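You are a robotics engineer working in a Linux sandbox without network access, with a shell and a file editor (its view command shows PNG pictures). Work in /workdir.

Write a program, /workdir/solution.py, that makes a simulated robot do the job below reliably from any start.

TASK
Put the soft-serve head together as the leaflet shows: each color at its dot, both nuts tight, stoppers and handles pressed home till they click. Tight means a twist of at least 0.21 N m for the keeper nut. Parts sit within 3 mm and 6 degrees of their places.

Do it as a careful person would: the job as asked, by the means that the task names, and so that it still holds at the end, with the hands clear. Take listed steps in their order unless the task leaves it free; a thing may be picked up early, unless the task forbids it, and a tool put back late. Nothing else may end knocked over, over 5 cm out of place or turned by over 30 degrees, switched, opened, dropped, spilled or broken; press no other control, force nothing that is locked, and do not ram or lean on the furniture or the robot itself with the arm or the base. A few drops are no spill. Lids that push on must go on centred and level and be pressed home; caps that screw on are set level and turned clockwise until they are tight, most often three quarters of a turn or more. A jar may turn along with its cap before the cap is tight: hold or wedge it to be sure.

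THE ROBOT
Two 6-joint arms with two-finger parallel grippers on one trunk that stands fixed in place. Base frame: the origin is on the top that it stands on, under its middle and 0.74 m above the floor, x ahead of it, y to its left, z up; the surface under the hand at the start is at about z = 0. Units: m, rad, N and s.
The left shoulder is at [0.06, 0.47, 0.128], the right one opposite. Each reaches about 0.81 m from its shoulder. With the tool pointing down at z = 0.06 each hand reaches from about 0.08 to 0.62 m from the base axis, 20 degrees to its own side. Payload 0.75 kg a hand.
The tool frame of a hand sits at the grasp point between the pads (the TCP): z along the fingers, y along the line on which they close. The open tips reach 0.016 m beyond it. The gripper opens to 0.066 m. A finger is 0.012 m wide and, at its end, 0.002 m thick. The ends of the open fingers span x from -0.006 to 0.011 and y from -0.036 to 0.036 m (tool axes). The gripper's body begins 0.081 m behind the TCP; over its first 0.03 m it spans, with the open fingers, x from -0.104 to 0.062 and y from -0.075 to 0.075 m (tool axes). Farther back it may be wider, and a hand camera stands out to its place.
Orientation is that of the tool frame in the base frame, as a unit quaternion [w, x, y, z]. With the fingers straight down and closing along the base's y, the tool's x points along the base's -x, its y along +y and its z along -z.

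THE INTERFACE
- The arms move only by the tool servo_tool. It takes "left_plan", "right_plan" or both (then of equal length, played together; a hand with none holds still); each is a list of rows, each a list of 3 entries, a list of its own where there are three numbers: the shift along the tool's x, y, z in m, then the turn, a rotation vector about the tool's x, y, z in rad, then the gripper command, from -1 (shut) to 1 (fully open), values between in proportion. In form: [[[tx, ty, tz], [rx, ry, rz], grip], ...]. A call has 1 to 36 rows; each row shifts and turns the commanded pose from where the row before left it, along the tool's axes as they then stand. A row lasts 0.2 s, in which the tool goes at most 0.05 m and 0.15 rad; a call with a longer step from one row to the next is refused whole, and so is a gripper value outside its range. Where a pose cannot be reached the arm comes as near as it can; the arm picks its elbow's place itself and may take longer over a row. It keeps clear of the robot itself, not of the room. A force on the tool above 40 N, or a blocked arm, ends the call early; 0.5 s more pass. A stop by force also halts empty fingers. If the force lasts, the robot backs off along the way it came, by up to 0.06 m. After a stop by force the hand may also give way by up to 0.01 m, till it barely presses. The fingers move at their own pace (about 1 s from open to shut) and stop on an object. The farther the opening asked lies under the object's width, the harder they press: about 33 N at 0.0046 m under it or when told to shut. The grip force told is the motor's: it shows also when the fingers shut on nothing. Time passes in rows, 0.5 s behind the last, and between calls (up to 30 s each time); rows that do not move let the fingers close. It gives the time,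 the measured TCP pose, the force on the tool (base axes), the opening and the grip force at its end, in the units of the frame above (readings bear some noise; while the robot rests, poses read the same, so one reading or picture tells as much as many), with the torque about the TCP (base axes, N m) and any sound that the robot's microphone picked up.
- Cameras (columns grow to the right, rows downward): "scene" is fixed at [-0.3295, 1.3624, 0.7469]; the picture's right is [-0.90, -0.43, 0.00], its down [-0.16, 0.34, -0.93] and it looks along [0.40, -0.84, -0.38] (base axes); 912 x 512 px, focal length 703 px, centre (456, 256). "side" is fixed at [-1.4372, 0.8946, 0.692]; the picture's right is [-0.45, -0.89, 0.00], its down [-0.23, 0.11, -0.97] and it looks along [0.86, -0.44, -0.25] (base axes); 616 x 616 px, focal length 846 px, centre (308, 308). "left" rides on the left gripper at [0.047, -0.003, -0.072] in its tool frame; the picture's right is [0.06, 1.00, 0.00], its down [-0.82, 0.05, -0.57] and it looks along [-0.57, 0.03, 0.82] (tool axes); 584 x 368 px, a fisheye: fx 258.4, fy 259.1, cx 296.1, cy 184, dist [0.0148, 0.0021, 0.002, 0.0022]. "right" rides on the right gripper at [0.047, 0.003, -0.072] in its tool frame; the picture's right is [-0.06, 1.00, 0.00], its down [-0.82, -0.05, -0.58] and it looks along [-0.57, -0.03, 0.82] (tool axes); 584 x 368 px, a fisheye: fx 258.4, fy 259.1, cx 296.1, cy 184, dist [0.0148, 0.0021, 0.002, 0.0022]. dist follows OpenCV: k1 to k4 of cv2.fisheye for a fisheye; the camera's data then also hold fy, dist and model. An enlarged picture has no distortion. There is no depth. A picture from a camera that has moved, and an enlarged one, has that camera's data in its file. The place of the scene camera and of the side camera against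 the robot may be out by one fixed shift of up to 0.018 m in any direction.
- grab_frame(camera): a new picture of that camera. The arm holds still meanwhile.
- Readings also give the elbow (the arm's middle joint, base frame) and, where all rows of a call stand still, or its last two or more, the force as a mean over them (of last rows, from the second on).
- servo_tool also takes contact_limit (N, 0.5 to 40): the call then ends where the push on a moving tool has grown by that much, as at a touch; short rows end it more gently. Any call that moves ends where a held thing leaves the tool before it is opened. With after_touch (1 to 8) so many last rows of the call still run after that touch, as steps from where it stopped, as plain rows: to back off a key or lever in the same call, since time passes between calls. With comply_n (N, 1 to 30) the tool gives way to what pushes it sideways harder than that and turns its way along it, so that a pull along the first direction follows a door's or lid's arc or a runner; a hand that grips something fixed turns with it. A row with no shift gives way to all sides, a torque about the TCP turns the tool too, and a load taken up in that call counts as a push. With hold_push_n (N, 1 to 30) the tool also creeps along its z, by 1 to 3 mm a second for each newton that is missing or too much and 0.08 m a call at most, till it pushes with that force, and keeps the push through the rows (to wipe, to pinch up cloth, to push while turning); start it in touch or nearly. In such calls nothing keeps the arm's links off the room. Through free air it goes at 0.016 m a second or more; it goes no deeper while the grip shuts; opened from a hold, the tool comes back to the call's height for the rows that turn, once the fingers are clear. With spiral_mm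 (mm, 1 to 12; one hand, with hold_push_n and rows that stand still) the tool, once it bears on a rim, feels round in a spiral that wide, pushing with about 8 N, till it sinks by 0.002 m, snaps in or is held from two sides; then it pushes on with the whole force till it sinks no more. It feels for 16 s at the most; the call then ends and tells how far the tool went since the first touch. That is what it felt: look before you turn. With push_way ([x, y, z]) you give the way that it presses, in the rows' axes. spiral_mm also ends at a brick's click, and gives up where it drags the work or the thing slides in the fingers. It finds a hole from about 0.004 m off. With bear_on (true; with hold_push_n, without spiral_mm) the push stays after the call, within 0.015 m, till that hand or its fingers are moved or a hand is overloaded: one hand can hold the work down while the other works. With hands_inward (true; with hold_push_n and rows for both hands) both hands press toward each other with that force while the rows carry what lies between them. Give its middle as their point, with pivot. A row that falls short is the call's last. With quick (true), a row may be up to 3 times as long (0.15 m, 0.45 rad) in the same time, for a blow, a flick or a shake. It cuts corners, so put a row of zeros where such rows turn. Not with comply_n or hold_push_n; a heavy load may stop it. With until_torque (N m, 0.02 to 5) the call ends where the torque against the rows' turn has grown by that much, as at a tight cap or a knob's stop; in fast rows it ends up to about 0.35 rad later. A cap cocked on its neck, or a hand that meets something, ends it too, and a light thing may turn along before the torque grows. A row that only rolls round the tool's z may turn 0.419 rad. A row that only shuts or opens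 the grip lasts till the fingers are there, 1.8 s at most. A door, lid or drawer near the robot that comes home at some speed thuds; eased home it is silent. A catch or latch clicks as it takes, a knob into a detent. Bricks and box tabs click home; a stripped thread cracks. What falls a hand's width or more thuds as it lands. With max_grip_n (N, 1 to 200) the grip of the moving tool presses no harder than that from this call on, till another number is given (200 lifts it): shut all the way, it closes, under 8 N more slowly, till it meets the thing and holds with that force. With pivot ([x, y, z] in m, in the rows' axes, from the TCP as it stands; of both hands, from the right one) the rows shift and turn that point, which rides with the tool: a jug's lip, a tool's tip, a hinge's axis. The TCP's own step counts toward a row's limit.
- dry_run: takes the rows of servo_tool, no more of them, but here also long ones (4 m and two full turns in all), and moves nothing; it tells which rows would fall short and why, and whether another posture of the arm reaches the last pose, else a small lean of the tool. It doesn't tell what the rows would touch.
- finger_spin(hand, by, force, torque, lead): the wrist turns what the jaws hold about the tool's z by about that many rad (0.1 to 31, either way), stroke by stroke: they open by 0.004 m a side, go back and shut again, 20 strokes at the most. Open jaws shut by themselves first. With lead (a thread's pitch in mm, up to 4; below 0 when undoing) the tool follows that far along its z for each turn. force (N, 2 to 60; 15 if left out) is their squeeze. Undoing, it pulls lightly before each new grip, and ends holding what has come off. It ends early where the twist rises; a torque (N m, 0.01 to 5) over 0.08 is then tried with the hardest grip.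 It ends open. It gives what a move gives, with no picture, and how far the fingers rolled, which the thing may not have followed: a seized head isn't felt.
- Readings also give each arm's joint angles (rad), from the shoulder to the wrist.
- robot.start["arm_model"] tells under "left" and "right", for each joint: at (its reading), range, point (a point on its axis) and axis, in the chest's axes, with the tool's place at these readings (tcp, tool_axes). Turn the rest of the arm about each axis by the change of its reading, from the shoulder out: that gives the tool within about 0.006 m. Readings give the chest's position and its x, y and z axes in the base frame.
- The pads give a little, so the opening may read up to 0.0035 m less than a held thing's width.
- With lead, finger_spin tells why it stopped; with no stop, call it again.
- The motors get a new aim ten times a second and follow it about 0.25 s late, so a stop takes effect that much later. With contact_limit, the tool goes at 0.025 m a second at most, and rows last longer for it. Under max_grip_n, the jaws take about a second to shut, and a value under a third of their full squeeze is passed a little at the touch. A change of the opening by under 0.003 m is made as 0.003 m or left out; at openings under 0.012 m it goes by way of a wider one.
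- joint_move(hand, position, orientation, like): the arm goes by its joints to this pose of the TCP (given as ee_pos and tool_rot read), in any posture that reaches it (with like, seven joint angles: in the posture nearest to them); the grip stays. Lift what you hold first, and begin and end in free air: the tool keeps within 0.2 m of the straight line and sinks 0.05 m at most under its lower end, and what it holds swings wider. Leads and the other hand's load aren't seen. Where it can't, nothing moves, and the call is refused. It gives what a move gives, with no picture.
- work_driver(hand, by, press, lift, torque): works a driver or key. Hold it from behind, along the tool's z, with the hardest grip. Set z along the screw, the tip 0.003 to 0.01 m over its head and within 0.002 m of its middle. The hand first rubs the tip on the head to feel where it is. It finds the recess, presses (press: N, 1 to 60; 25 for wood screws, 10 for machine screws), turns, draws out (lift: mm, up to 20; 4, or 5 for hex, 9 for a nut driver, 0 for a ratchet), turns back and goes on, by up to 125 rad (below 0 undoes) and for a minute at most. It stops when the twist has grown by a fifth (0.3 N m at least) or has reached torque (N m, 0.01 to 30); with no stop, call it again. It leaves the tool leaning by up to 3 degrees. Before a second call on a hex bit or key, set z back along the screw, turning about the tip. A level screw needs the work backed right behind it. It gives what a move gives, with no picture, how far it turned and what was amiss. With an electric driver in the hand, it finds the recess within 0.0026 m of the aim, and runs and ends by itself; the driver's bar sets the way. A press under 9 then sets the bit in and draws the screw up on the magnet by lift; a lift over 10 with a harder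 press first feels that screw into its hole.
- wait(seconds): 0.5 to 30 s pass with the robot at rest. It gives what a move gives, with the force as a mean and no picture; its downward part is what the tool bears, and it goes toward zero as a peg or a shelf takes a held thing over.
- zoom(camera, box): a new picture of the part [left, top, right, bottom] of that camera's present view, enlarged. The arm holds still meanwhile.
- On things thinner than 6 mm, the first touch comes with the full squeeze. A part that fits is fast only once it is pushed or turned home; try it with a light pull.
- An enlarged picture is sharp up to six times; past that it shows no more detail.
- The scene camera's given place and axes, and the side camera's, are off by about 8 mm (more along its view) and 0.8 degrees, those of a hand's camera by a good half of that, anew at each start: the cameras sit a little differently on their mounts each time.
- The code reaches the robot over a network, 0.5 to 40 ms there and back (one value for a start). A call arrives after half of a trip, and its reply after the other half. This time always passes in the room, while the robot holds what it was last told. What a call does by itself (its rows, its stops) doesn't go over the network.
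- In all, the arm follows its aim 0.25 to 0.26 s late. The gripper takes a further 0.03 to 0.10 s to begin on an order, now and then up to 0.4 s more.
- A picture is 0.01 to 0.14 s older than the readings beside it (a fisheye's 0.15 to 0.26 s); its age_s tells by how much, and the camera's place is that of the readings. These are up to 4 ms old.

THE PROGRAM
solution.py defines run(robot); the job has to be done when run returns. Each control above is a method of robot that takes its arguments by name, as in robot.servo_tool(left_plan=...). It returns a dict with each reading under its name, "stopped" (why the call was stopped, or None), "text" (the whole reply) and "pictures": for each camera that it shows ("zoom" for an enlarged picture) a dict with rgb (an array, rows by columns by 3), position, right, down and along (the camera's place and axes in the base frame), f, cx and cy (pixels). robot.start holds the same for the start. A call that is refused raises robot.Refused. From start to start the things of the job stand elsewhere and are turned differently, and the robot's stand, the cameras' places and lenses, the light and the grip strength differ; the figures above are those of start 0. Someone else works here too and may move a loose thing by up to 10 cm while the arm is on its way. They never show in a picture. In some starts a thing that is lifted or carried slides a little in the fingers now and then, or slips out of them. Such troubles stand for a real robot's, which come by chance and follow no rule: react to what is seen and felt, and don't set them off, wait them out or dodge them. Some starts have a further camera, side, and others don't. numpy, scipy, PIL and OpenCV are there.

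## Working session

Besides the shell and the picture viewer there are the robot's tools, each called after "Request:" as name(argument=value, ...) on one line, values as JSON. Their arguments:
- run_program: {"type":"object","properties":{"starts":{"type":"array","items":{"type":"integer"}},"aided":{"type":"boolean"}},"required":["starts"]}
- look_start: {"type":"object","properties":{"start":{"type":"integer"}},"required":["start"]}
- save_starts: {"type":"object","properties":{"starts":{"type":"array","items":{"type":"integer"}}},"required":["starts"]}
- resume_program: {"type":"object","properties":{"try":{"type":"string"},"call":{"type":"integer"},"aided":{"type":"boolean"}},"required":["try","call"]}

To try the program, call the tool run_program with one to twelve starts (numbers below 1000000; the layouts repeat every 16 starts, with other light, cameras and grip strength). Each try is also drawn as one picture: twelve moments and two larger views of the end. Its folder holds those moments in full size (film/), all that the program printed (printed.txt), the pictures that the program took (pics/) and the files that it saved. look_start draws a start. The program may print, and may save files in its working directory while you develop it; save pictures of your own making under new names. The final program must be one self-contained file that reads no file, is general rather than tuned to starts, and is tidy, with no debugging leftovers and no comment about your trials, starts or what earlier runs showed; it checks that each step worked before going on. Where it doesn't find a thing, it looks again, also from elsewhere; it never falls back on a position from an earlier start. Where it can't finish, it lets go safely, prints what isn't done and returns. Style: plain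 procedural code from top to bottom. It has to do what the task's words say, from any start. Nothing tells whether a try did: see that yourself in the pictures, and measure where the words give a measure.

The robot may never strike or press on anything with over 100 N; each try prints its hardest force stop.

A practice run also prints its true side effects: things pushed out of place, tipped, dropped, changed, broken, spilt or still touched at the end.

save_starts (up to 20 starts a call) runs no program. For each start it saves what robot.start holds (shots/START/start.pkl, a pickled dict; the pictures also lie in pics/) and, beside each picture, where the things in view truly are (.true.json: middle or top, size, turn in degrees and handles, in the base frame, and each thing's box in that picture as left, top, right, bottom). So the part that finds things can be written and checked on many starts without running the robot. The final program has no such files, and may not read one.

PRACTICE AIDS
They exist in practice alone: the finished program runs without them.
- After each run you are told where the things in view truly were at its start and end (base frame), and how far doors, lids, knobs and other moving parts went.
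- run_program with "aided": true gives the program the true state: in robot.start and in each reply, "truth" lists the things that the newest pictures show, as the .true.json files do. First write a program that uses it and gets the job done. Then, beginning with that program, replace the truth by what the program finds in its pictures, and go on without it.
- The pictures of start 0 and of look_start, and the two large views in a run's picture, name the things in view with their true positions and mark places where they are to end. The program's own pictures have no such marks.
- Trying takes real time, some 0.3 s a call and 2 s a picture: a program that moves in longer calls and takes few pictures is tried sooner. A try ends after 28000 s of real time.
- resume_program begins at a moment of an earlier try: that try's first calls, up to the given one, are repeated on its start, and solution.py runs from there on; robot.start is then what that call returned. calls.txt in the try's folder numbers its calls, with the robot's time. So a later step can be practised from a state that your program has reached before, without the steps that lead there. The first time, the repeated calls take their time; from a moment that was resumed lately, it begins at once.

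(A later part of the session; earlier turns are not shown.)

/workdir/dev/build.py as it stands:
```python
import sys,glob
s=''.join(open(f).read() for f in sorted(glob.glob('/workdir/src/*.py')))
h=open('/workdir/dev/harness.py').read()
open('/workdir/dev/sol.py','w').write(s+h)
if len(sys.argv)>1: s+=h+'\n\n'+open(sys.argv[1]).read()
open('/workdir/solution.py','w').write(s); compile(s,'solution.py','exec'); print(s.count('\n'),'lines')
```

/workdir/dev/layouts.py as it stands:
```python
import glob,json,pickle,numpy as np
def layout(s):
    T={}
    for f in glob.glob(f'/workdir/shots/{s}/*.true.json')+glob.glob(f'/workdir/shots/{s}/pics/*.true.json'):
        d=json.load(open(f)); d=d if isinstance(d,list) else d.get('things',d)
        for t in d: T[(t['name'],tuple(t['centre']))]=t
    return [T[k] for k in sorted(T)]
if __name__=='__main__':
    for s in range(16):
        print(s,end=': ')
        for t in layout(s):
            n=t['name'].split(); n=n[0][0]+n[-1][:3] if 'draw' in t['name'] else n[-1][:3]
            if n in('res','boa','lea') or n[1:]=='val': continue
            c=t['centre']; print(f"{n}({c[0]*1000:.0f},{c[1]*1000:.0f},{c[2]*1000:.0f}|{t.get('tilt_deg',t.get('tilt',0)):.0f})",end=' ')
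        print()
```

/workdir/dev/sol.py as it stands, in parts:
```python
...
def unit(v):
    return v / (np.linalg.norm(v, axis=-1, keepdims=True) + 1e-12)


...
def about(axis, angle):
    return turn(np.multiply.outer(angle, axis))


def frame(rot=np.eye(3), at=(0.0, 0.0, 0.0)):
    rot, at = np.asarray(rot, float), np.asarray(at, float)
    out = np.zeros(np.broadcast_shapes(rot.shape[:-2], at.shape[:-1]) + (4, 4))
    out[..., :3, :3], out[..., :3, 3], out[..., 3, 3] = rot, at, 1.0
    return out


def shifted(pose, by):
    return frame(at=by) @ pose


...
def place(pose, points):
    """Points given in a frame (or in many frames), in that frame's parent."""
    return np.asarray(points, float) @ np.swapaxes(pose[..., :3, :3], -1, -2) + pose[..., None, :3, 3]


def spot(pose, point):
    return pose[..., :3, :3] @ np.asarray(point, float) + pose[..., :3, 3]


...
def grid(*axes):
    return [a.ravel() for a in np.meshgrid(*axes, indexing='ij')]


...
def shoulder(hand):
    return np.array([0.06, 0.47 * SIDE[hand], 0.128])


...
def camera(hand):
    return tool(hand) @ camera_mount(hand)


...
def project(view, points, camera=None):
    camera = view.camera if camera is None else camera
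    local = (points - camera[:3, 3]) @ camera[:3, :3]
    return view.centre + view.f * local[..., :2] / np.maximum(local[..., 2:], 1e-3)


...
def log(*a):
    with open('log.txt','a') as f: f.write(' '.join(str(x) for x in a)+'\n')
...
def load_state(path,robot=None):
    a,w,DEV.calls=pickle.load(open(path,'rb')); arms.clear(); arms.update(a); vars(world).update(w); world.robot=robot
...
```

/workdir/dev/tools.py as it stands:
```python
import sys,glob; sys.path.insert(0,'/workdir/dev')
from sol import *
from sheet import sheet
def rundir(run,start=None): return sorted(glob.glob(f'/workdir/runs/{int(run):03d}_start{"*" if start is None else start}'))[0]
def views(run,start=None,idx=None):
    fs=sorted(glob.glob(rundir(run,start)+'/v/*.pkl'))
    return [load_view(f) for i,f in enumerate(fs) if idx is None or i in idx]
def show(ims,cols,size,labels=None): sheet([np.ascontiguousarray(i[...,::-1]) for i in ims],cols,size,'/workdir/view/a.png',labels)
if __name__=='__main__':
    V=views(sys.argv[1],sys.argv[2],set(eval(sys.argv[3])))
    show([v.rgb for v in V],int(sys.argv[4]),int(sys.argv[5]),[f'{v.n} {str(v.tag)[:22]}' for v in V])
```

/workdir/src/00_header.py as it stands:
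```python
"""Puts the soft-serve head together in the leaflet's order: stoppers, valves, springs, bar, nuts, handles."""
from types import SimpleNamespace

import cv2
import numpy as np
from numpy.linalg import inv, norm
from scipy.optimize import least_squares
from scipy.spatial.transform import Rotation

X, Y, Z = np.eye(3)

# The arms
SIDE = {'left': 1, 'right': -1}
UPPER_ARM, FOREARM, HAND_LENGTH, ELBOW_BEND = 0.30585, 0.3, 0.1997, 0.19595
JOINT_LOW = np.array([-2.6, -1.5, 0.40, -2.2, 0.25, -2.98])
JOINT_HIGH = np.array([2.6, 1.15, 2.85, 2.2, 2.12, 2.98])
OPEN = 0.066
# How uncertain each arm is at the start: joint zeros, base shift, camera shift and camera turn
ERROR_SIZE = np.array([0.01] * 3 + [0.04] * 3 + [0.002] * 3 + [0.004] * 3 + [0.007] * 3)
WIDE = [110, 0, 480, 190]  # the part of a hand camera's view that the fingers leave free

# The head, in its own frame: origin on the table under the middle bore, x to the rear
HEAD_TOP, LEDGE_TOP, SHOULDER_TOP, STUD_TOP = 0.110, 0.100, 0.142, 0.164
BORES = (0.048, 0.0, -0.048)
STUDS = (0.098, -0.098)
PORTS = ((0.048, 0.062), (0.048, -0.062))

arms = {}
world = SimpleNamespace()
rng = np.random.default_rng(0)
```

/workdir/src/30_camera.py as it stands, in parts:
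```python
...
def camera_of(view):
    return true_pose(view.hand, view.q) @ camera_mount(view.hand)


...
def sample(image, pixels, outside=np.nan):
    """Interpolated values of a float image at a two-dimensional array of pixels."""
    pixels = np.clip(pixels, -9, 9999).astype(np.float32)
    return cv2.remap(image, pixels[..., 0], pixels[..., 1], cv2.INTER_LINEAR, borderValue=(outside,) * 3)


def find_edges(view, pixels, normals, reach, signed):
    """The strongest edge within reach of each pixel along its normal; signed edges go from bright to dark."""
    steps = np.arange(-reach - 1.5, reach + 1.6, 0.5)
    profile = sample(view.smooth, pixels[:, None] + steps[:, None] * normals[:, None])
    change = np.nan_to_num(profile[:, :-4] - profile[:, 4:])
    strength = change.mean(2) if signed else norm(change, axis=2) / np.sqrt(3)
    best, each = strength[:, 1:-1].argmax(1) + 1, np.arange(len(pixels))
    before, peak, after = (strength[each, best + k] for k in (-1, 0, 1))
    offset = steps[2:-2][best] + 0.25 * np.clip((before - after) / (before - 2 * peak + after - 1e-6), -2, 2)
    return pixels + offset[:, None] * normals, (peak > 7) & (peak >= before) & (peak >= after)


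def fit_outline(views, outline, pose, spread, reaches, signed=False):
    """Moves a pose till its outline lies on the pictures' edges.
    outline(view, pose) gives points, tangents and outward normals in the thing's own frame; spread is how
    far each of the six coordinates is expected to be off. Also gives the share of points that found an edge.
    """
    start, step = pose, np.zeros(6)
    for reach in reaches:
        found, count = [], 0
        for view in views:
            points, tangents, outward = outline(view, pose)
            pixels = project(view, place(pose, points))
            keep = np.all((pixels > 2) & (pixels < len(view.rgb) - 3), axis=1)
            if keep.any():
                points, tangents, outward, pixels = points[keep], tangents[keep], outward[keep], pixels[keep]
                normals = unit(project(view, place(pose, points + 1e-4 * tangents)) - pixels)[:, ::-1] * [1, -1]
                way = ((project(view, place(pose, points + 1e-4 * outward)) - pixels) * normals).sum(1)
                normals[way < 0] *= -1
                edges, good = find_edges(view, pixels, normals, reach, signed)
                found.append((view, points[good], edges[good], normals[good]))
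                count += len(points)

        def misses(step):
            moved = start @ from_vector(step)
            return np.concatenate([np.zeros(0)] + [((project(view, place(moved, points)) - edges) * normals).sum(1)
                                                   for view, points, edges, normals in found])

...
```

View /workdir/view/b.png

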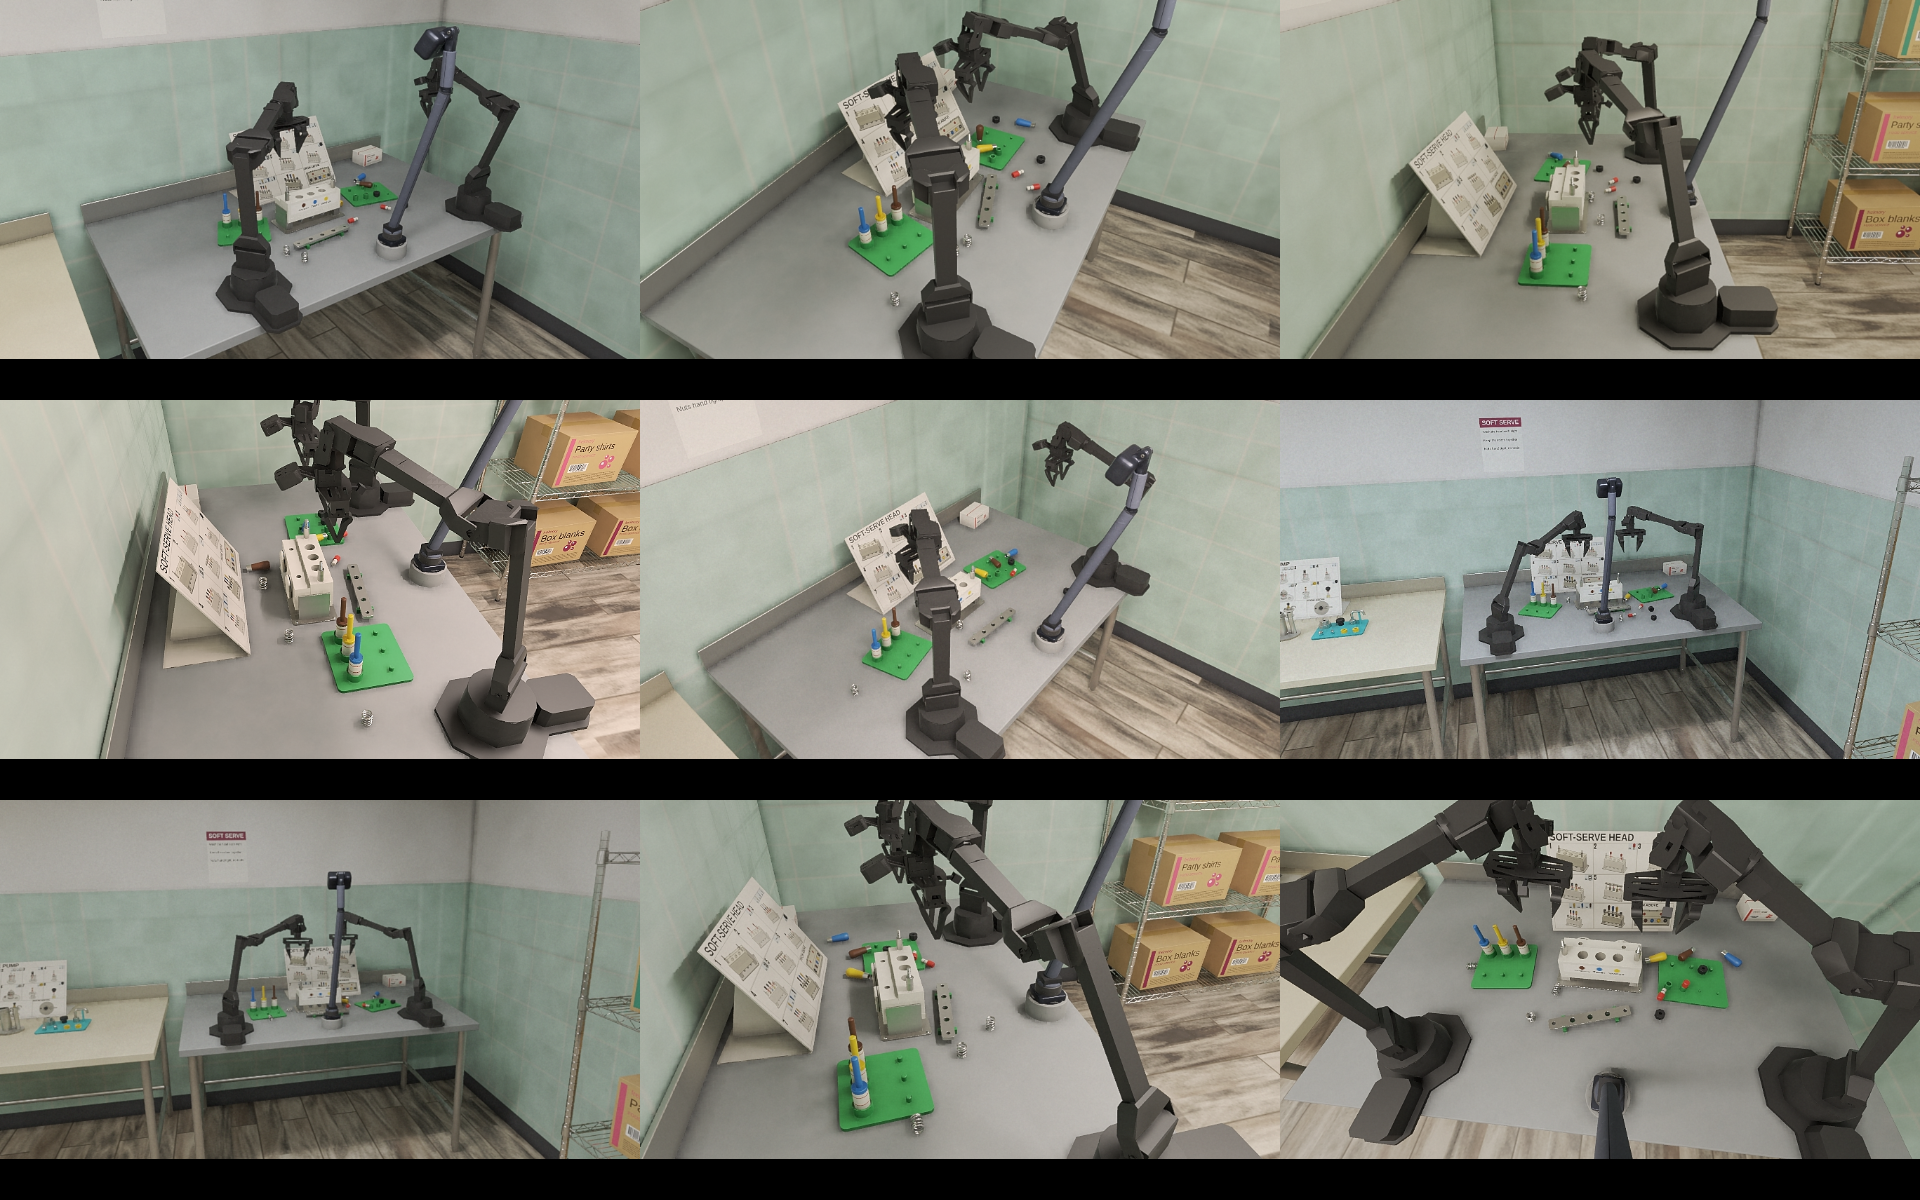

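```bash
cd /workdir
python3 - <<'E'
import re
p='/workdir/src/00_header.py'; s=open(p).read()
s=s.replace('''arms = {}
''','''# The round parts, from the bottom up: height and radius in mm, and the tint of the band that begins there
PROFILES = {
    'stopper': ((0, 0, 'white'), (0, 4.5, 'white'), (1.5, 6, 'white'), (8.6, 6, 'black'), (10, 6, 'white'), (20, 6, 'own'),
                (20, 9, 'own'), (38, 9, 'own'), (40, 7, 'own'), (40, 0, '')),
    'valve': ((0, 0, 'white'), (0, 12, 'white'), (2, 14, 'white'), (54, 14, 'own'), (62, 14, 'own'), (63, 13, 'own'),
              (63, 6, 'own'), (126, 6, 'own'), (128, 4, 'own'), (128, 0, '')),
    'spring': ((0, 0, 'own'), (0, 10.5, 'own'), (29, 10.5, 'own'), (29, 0, '')),
    'nut': ((0, 0, 'hole'), (0, 4.3, 'own'), (0, 9.5, 'own'), (4, 9.5, 'own'), (4, 13.5, 'own'), (20, 13.5, 'own'),
            (20, 4.3, 'hole'), (20, 0, '')),
    'handle': ((0, 0, 'hole'), (0, 6.3, 'metal'), (0, 9.7, 'metal'), (14, 9.7, 'own'), (14, 9.4, 'own'), (54, 13, 'own'),
               (62, 13, 'own'), (67, 9, 'own'), (67, 0, '')),
}
# Hue in degrees, its tolerance, and the least saturation
COLOURS = {'red': (3, 7, 0.5), 'brown': (18, 9, 0.33), 'yellow': (50, 12, 0.5), 'blue': (212, 18, 0.35), 'green': (130, 25, 0.3)}

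arms = {}
''')
open(p,'w').write(s)
E
cd dev; python3 - <<'E'
from prof import *
# colour statistics at the truth places of parts
import collections
R=collections.defaultdict(list)
for s in (0,1,2,3,5,10,11,12,13,14,15):
    V=views(8,s)
    for hand in SIDE:
        S=[v for v in V if v.hand==hand and v.tag in('survey','cal')]
        px=np.concatenate([v.smooth[:300:6,::6].reshape(-1,3) for v in S]); px=px[(px.min(1)>60)&(px.max(1)<235)&(px.min(1)>.7*px.max(1))]
        wb=np.median(px/px.mean(1,keepdims=True),0)
        line=f'{s} {hand} wb {wb} med {np.median(px):.0f} '
        for v in V:
            if v.hand==hand and isinstance(v.tag,tuple) and ('handle' in v.tag[0] or 'stopper' in v.tag[0]):
                hsv=cv2.cvtColor((v.smooth/wb/255).astype(np.float32),cv2.COLOR_RGB2HSV)
                c=project(v,np.array(v.tag[1])); w=int(v.f*.012/norm(v.camera[:3,3]-v.tag[1]))
                p=hsv[max(int(c[1])-w,0):int(c[1])+w,max(int(c[0])-w,0):int(c[0])+w].reshape(-1,3); p=p[(p[:,1]>.25)&(abs(p[:,0]-130)>45)]
                p[:,0]=(p[:,0]+60)%360-60
                if len(p): R[v.tag[0]].append(np.percentile(p,[15,50,85],axis=0))
                g=hsv[(abs(hsv[...,0]-130)<45)&(hsv[...,1]>.2)]
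                if len(g)>3000: R['green'].append(np.percentile(g,[15,50,85],axis=0))
        if s<4: print(line)
for k,a in R.items():
    a=np.array(a); print(k,len(a),'hue',np.percentile(a[:,1,0],[0,50,100]),a[:,0,0].min(),a[:,2,0].max(),'sat',np.percentile(a[:,1,1],[0,50,100]),'val',np.percentile(a[:,1,2],[0,50,100]))
E
```

```text
0 left wb [1.0405 1.0132 0.9454] med 138 
0 right wb [1.0206 1.0108 0.9667] med 132 
1 left wb [0.9749 1.0166 1.0079] med 132 
1 right wb [0.986  1.0091 1.0101] med 119 
2 left wb [0.9849 1.0221 0.9916] med 144 
2 right wb [1.0205 1.0144 0.9647] med 130 
3 left wb [1.0603 1.0309 0.9058] med 137 
3 right wb [1.0417 1.0282 0.9266] med 148 
chocolate draw handle 21 hue [18.1073 20.6353 34.7698] 15.001808166503906 71.3571891784668 sat [0.4269 0.4662 0.5405] val [0.1856 0.3432 0.4383]
green 86 hue [129.3357 131.353  133.5332] 126.12133674621582 134.74239807128907 sat [0.3802 0.5365 0.5847] val [0.3387 0.5164 0.6665]
twist draw handle 21 hue [208.2119 213.2594 214.2772] 197.92208099365234 215.3430908203125 sat [0.6265 0.6824 0.7476] val [0.3203 0.6121 0.7523]
vanilla draw handle 21 hue [47.0072 50.4593 52.3111] 44.6649673461914 58.32725296020508 sat [0.6834 0.7682 0.8152] val [0.5467 0.7076 0.7871]
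prime stopper 44 hue [ 3.0178  4.0392 14.6334] 2.197246551513672 28.242993164062494 sat [0.6267 0.6885 0.7389] val [0.3779 0.6362 0.7977]
```

```bash
cd /workdir; python3 - <<'E'
p='/workdir/src/00_header.py'; s=open(p).read()
s=s.replace("COLOURS = {'red': (3, 7, 0.5), 'brown': (18, 9, 0.33), 'yellow': (50, 12, 0.5), 'blue': (212, 18, 0.35), 'green': (130, 25, 0.3)}",
"COLOURS = {'red': (3, 9, 0.45), 'brown': (21, 11, 0.28), 'yellow': (50, 14, 0.45), 'blue': (213, 22, 0.38), 'green': (131, 25, 0.28)}")
open(p,'w').write(s)
E
cat > src/15_solids.py <<'E'


# ---------------------------------------------------------------- solids

def box(pose, low, high):
    low, high = np.array(low), np.array(high)
    return pose @ frame(at=(low + high) / 2), (high - low) / 2, False


def rod(pose, x, y, bottom, top, radius):
    return pose @ frame(at=(x, y, (bottom + top) / 2)), np.array([radius, radius, (top - bottom) / 2]), True


def gap(solid, points):
    """Distances of points from a solid; negative inside it."""
    pose, half, is_round = solid
    d = np.abs((points - pose[:3, 3]) @ pose[:3, :3])
    d = np.stack([np.hypot(d[..., 0], d[..., 1]), d[..., 2]], -1) - half[1:] if is_round else d - half
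    return norm(np.maximum(d, 0), axis=-1) + np.minimum(d.max(-1), 0)


def skin(solid):
    """Points spread through a solid."""
    pose, half, is_round = solid
    points = np.stack(grid(*[np.linspace(-1, 1, 7)] * 3), 1)
    if is_round:
        points[:, :2] /= np.maximum(norm(points[:, :2], axis=1, keepdims=True), 1)
    return place(pose, points * half)


def in_sight(eyes, points, solids):
    """Whether no solid stands between eyes and points."""
    steps = np.geomspace(0.002, 0.2, 22).reshape((-1,) + (1,) * max(eyes.ndim, points.ndim))
    path = points + np.minimum(steps, norm(eyes - points, axis=-1, keepdims=True)) * unit(eyes - points)
    clear = np.ones(path.shape[1:-1], bool)
    for solid in solids:
        clear &= gap(solid, path).min(0) > -0.0005
    return clear


def profile_of(kind):
    """Heights and radii of a round part's corners."""
    return np.array([corner[:2] for corner in PROFILES[kind]]).T / 1000


def length(kind):
    return 0.008 if kind == 'bar' else PROFILES[kind][-1][0] / 1000


def middle(part):
    return spot(part.pose, length(part.kind) / 2 * Z)


def part_solids(kind, pose):
    if kind == 'bar':
        return [box(pose, (-0.015, -0.112, 0), (0.015, 0.112, 0.008))]
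    z, r = profile_of(kind)
    return [rod(pose, 0, 0, z[k], z[k + 1], max(r[k], r[k + 1])) for k in range(len(z) - 1) if z[k + 1] - z[k] > 0.0019]


def head_solids():
    head = world.head
    return ([box(head, (-0.028, -0.112, 0), (0.028, 0.112, HEAD_TOP)), box(head, (0.028, -0.112, 0), (0.066, 0.112, LEDGE_TOP)),
             box(head, (0.066, -0.096, 0.015), (0.082, 0.096, 0.096)), box(head, (-0.041, -0.13, 0), (0.079, 0.13, 0.004))]
            + [rod(head, 0, y, HEAD_TOP, SHOULDER_TOP, 0.009) for y in STUDS]
            + [rod(head, 0, y, SHOULDER_TOP, STUD_TOP, 0.004) for y in STUDS])


def robot_solids():
    """The arms' feet and the camera pole."""
    base = np.eye(4)
    solids = [rod(base, 0, 0, 0, 0.075, 0.055), rod(frame(about(Y, -0.4), 0.08 * Z), 0, 0, -0.03, 0.7, 0.04)]
    for hand in SIDE:
        x, y, _ = shoulder(hand)
        solids += [rod(base, x, y, 0, 0.012, 0.11), rod(base, x, y, 0, 0.17, 0.072), box(base, (-0.16, y - 0.06, 0), (x, y + 0.06, 0.07))]
    return solids


def leaflet_solids(pose):
    """The leaflet leans back from its lower edge, where its frame lies."""
    return [box(pose @ frame(about(Y, LEAFLET_LEAN)), (0, -0.21, 0), (0.03, 0.21, 0.327)), box(pose, (0.05, -0.21, 0), (0.2, 0.21, 0.06))]


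def board_solids(hand, pose):
    half, pegs = BOARDS[hand]
    return [box(pose, (-0.085, -half, 0), (0.085, half, BOARD_TOP))] + [rod(pose, x, y, 0, top, r) for x, y, r, top in pegs]


def finger_points(opening):
    """Corners and edge points of one finger and then the other, in the tool's frame."""
    z, across, outer = grid([0.016, 0.009, 0.002, -0.006, -0.016, -0.028, -0.042, -0.056], np.linspace(-1, 1, 5), [0, 1])
    one = np.stack([0.003 + across * (0.006 + 0.42 * (0.016 - z)), opening / 2 + outer * (0.002 + 0.3 * (0.016 - z)), z], 1)
    return np.stack([one, one * [1, -1, 1]])
E
python3 - <<'E'
p='/workdir/src/00_header.py'; s=open(p).read()
s=s.replace('''# The round parts,''','''# The boards on either side: half width, and pegs and sockets as x, y, radius and top
BOARD_TOP = 0.008
BOARDS = {'left': (0.09, [(0.042, y, 0.018, 0.028) for y in (-0.056, 0, 0.056)] + [(-0.042, y, 0.005, 0.02) for y in (-0.056, 0, 0.056)]),
          'right': (0.10, [(0.042, y, 0.005, 0.02) for y in (-0.06, 0, 0.06)] + [(-0.042, y, 0.01, 0.029) for y in (0.024, 0.072)]
                    + [(-0.042, y, 0.003, 0.018) for y in (-0.024, -0.072)])}
LEAFLET_LEAN = 0.628

# The round parts,''')
open(p,'w').write(s)
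E
cat > src/40_measuring.py <<'E'


# ---------------------------------------------------------------- measuring parts

def blur(image, sigma):
    return cv2.GaussianBlur(image, (0, 0), sigma)


def tint_map(view, tint, scale):
    """How much each pixel looks like a tint; scale is the picture's pixels per millimetre."""
    rgb = view.smooth / (255 * arms[view.hand].grey)
    hue, saturation, value = cv2.split(cv2.cvtColor(rgb, cv2.COLOR_RGB2HSV))
    plain = np.clip(2.5 - saturation / 0.12, 0, 1)
    if tint in COLOURS:
        centre, tolerance, least = COLOURS[tint]
        off = np.abs((hue - centre + 180) % 360 - 180)
        return np.clip(3 - 3 * off / tolerance, 0, 1) * np.clip((saturation - least) / 0.1 + 0.5, 0, 1) * (value > 0.07)
    if tint == 'white':
        return np.clip(1.5 * np.log(rgb.min(2) + 0.1), -1.3, 0) + 1
    if tint == 'black':
        return np.clip(-1.3 * np.log(value + 0.1) - 0.6, 0, 1.3)
    light = np.log(rgb.min(2) + 0.1)
    wire = 6 * (blur(light, 0.35 * scale) - blur(light, 1.2 * scale)) * plain
    if tint == 'wire':
        return np.clip(wire, -0.4, 0.8)
    return np.clip(4 * blur(np.minimum(np.abs(wire), 0.5), 1.5 * scale), 0, 1)


def round_outline(kind, eye):
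    """The edges of a round part that show from an eye in its frame: points, tangents, outward normals and bands."""
    z, r = profile_of(kind)
    tints = [corner[2] for corner in PROFILES[kind]]
    along = unit(np.stack([np.diff(r), np.diff(z)], 1))
    far, bearing = np.hypot(eye[0], eye[1]), np.arctan2(eye[1], eye[0])
    pieces = []

    def add(angle, radius, height, tangent, outward, band):
        out = np.stack([np.cos(bearing + angle), np.sin(bearing + angle), 0 * angle], 1)
        tangents = np.cross(Z, out) if tangent is None else tangent[0] * out + tangent[1] * Z
        pieces.append(np.hstack([np.reshape(radius, (-1, 1)) * out + np.reshape(height, (-1, 1)) * Z, tangents,
                                 outward[0] * out + outward[1] * Z, np.full((len(angle), 1), band)]))

    for k in range(1, len(z) - 1):
        angle = np.linspace(0, 2 * np.pi, int(r[k] * 2600), endpoint=False)
        below, above = (along[j, 1] * (far * np.cos(angle) - r[k]) - along[j, 0] * (eye[2] - z[k]) > 0 for j in (k - 1, k))
        marked = tints[k] != tints[k - 1] or along[k] @ along[k - 1] < 0.5
        upper = tints[k] in ('own', 'black')
        add(angle[below & (~above | (marked and not upper))], r[k], z[k], None, along[k - 1], k - 1)
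        add(angle[above & (~below | (marked and upper))], r[k], z[k], None, -along[k], k)
        cosine = (r[k] + along[k, 0] * (eye[2] - z[k]) / max(along[k, 1], 1e-6)) / far
        if abs(cosine) < 1 and along[k, 1] > 0.3:
            count = int((z[k + 1] - z[k]) / 0.0022)
            share, side = grid((np.arange(count) + 0.5) / max(count, 1), [-1, 1])
            add(side * np.arccos(cosine), r[k] + share * (r[k + 1] - r[k]), z[k] + share * (z[k + 1] - z[k]), along[k],
                along[k, ::-1] * [1, -1], k)
    edges = np.vstack(pieces)
    path = edges[:, :3] + np.geomspace(0.001, 0.07, 14)[:, None, None] * unit(eye - edges[:, :3])
    hidden = np.hypot(path[..., 0], path[..., 1]) < np.interp(path[..., 2], z, r, 0, 0) - 0.0002
    edges = edges[~hidden.any(0)]
    return edges[:, :3], edges[:, 3:6], edges[:, 6:9], edges[:, 9].astype(int)


def eye_in(view, pose):
    return spot(inv(pose), view.camera[:3, 3])


def pixels_per_mm(view, point):
    return view.f / (1000 * (point - view.camera[:3, 3]) @ view.camera[:3, 2])


def tint_stack(view, part, point):
    """The tint of each band of a part, as maps of a picture."""
    scale = pixels_per_mm(view, point)
    names = [part.colour if corner[2] == 'own' else corner[2] for corner in PROFILES[part.kind]]
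    maps = {name: blur(tint_map(view, name, scale), 0.6 * scale) for name in set(names) - {'metal', 'hole', ''}}
    return [maps.get(name) for name in names]


def likeness(views, stacks, kind, pose, shifts):
    """How well the tints on either side of a part's outline suit it, for each shift of its pose."""
    total = 0
    for view, stack in zip(views, stacks):
        points, tangents, outward, bands = round_outline(kind, eye_in(view, pose))
        pixels, normals = edge_pixels(view, pose, points, tangents, outward)
        centre = spot(pose, length(kind) / 2 * Z)
        pixels = pixels + (project(view, centre + shifts) - project(view, centre))[:, None]
        step = 1.3 * pixels_per_mm(view, centre) * normals
        used = [band for band in set(bands) if stack[band] is not None]
        for band in used:
            inside, outside = (sample(stack[band], (pixels + way * step)[:, bands == band]) for way in (-1, 1))
            total = total + np.nan_to_num(np.clip(inside - outside, -0.2, 0.6) + 0.15 * inside).sum(1) / np.isin(bands, used).sum()
    return total / len(views)


def resting_poses(kind):
    """The ways a round part can rest on a level top, each with its middle over the origin."""
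    z, r = profile_of(kind)
    half = length(kind) / 2
    poses = [frame()] + [frame(about(X, np.pi), 2 * half * Z)] * (kind in ('nut', 'stopper', 'handle'))
    tilts = {'nut': (0.5, np.pi / 2), 'handle': (1.52,)}.get(kind, (np.pi / 2,))
    for tilt, yaw in zip(*grid(tilts, np.arange(0, np.pi * (1 if kind == 'spring' else 2), np.pi / 10))):
        rot = about(Z, yaw) @ about(Y, tilt)
        poses.append(frame(rot, -half * rot[:, 2] * [1, 1, 0] - np.min(z * np.cos(tilt) - r * np.sin(tilt)) * Z))
    return poses


def rough_poses(views, stacks, kind, near):
    """Resting poses near a place on the table or a board, the best likeness first."""
    found = []
    for pose in resting_poses(kind):
        pose = shifted(pose, [near[0], near[1], 0.003])
        for reach, count, heights in ((0.014, 8, (-0.003, 0.005)), (0.003, 5, (-0.002, 0, 0.002))):
            shifts = np.stack(grid(*[np.linspace(-reach, reach, count)] * 2, heights), 1)
            scores = likeness(views, stacks, kind, pose, shifts)
            pose = shifted(pose, shifts[scores.argmax()])
        found.append((scores.max(), pose))
    return [pose for _, pose in sorted(found, key=lambda item: -item[0])]


def fit_round(views, kind, pose, spread, reaches, around=()):
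    """Fits a round part's outline, turning it about its middle; spread is in m and rad, the reaches in mm."""
    half = length(kind) / 2 * Z

    def outline(view, centred):
        points, tangents, outward, _ = round_outline(kind, eye_in(view, centred) + half)
        seen = in_sight(view.camera[:3, 3], place(centred, points - half), around)
        return points[seen] - half, tangents[seen], outward[seen]

    scale = np.mean([pixels_per_mm(view, spot(pose, half)) for view in views])
    centred, share = fit_outline(views, outline, pose @ frame(at=half), [spread[0]] * 3 + [spread[1]] * 2 + [1e-4],
                                 [max(1.5, round(2 * reach * scale) / 2) for reach in reaches])
    return centred @ frame(at=-half), share
E
python3 - <<'E'
p='/workdir/src/30_camera.py'; s=open(p).read()
s=s.replace('''            pixels = project(view, place(pose, points))
            keep = np.all((pixels > 2) & (pixels < len(view.rgb) - 3), axis=1)
            if keep.any():
                points, tangents, outward, pixels = points[keep], tangents[keep], outward[keep], pixels[keep]
                normals = unit(project(view, place(pose, points + 1e-4 * tangents)) - pixels)[:, ::-1] * [1, -1]
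                way = ((project(view, place(pose, points + 1e-4 * outward)) - pixels) * normals).sum(1)
                normals[way < 0] *= -1
                edges''','''            pixels, normals = edge_pixels(view, pose, points, tangents, outward)
            keep = np.all((pixels > 2) & (pixels < len(view.rgb) - 3), axis=1)
            if keep.any():
                points, pixels, normals = points[keep], pixels[keep], normals[keep]
                edges''')
s=s.replace('''def find_edges(''','''def edge_pixels(view, pose, points, tangents, outward):
    """Where a thing's edge points show in a picture, and the outward normals there."""
    pixels, ahead, beyond = project(view, place(pose, [points, points + 1e-4 * tangents, points + 1e-4 * outward]))
    normals = unit(ahead - pixels)[:, ::-1] * [1, -1]
    return pixels, normals * np.where(((beyond - pixels) * normals).sum(1, keepdims=True) < 0, -1, 1)


def find_edges(''')
open(p,'w').write(s)
E
python3 dev/build.py; cat > dev/tfit.py <<'E'
from tools import *
import time
from layouts import layout
COL={'chocolate':'brown','twist':'blue','vanilla':'yellow','prime':'red','keeper':'black','return':'coil'}
def mkpart(name): w=name.split(); return SimpleNamespace(kind=w[-1],colour=COL[w[0]],pose=None)
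def dataset(s):
    run=7 if s==8 else 8
    load_state(rundir(run,s)+'/state.pkl'); V=views(run,s)
    if s==6: V=[v for v in V if v.hand=='left']
    for v in V: v.camera=camera_of(v)
    for hand in SIDE:
        S=[v for v in V if v.hand==hand and v.tag=='cal']
        if not S: continue
        px=np.concatenate([v.smooth[:300:6,::6].reshape(-1,3) for v in S]); px=px[(px.min(1)>60)&(px.max(1)<235)&(px.min(1)>.7*px.max(1))]
        arms[hand].grey=np.median(px/px.mean(1,keepdims=True),0)
    G={}
    for v in V:
        if isinstance(v.tag,tuple): G.setdefault((v.tag[0],tuple(v.tag[1])),[]).append(v)
    return V,G
def draw(v,kind,pose):
    im=v.rgb.copy()
    P=helix() if kind=='spring' else bar_outline(v,pose)[0] if kind=='bar' else round_outline(kind,eye_in(v,pose))[0]
    for p in project(v,place(pose,P)): cv2.circle(im,tuple(np.round(p*8).astype(int).tolist()),14,(255,0,255),-1,cv2.LINE_AA,3)
    return im
if __name__=='__main__':
  ims=[];lab=[]
  for s in eval(sys.argv[1]):
    V,G=dataset(s); T={(t['name'],tuple(t['centre'])):t for t in layout(s)}
    for (name,c),vs in G.items():
        part=mkpart(name); c=np.array(c)
        if part.kind not in sys.argv[2]: continue
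        t0=time.time(); stacks=[tint_stack(v,part,c) for v in vs]
        fits=[]
        for p in rough_poses(vs,stacks,part.kind,c)[:5]:
            p,share=fit_round(vs,part.kind,p,(.005,.2),(3,2,1.5,1,.6,.4))
            fits.append((likeness(vs,stacks,part.kind,p,np.zeros((1,3)))[0],share,p))
        l,share,part.pose=max(fits,key=lambda f:f[0]+.5*f[1])
        tilt=np.degrees(np.arccos(part.pose[2,2]))
        print(s,name[:8],part.kind,c,'err',((middle(part)-c)*1000).round(1),f"tilt {tilt:.1f}/{T.get((name,tuple(c)),{}).get('tilt')} like {l:.2f} share {share:.2f} t {time.time()-t0:.1f}")
        for v in vs: ims.append(draw(v,part.kind,part.pose)); lab.append(f'{s} {l:.2f} {share:.2f}')
  show(ims[:40],8,240,lab)
E
cd dev; python3 tfit.py "(0,10)" stopper,handle,nut,valve
```

```text
707 lines
0 chocolat valve [0.435 0.255 0.072] err [ 2.8 -1.2  0.1] tilt 0.1/0 like 0.34 share 0.61 t 0.6
0 twist dr valve [0.43  0.367 0.072] err [ 2.7 -1.3  0.2] tilt 0.1/0 like 0.47 share 0.68 t 0.5
0 vanilla  valve [0.433 0.311 0.072] err [ 2.1 -1.2  0.1] tilt 0.1/0 like 0.45 share 0.71 t 0.6
0 chocolat handle [ 0.447 -0.299  0.012] err [4.4 0.2 0.5] tilt 86.9/87 like 0.67 share 0.44 t 0.4
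0 twist dr handle [ 0.331 -0.457  0.012] err [5.1 0.1 0.4] tilt 86.4/87 like 0.72 share 0.42 t 0.4
0 vanilla  handle [ 0.292 -0.173  0.02 ] err [ 3.9 -0.8 -0.1] tilt 88.1/87 like 0.70 share 0.37 t 0.4
0 prime st stopper [ 0.212 -0.12   0.009] err [ 4.7 -1.6  0. ] tilt 91.2/90 like 0.55 share 0.69 t 0.6
0 keeper n nut [ 0.278 -0.269  0.018] err [ 4.8 -1.2  0.1] tilt 2.7/0 like 0.47 share 0.31 t 0.4
0 prime st stopper [ 0.271 -0.222  0.017] err [ 4.3 -1.2 -0.4] tilt 92.4/90 like 0.40 share 0.46 t 0.8
0 keeper n nut [ 0.413 -0.392  0.01 ] err [ 5.8 -0.7  0. ] tilt 2.5/0 like 0.49 share 0.29 t 0.5
10 chocolat valve [0.271 0.187 0.072] err [-6.4  0.9 -0.7] tilt 0.1/0 like 0.34 share 0.45 t 0.6
10 twist dr valve [0.283 0.299 0.072] err [-7.   0.6 -0.7] tilt 0.3/0 like 0.50 share 0.62 t 0.5
10 vanilla  valve [0.277 0.243 0.072] err [-6.5  0.8 -0.9] tilt 0.2/0 like 0.48 share 0.57 t 0.6
10 chocolat handle [ 0.383 -0.33   0.015] err [-3.9 -0.  -0.3] tilt 94.3/96 like 0.59 share 0.38 t 0.4
10 twist dr handle [ 0.319 -0.425  0.02 ] err [-4.6  0.1 -1.2] tilt 86.7/87 like 0.72 share 0.50 t 0.4
10 vanilla  handle [ 0.281 -0.25   0.018] err [-3.2  0.4 -4.6] tilt 88.5/102 like 0.62 share 0.21 t 0.5
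10 prime st stopper [ 0.167 -0.287  0.009] err [-4.5 -0.1  0.8] tilt 90.8/90 like 0.51 share 0.59 t 0.5
10 keeper n nut [ 0.266 -0.371  0.018] err [-4.2 -1.   0.8] tilt 7.6/0 like 0.45 share 0.23 t 0.5
10 prime st stopper [ 0.232 -0.318  0.017] err [-4.6 -0.2 -2.4] tilt 87.9/90 like 0.46 share 0.53 t 0.6
10 keeper n nut [ 0.281 -0.496  0.013] err [-4.8  0.4  0.6] tilt 32.2/31 like 0.43 share 0.27 t 0.5
```

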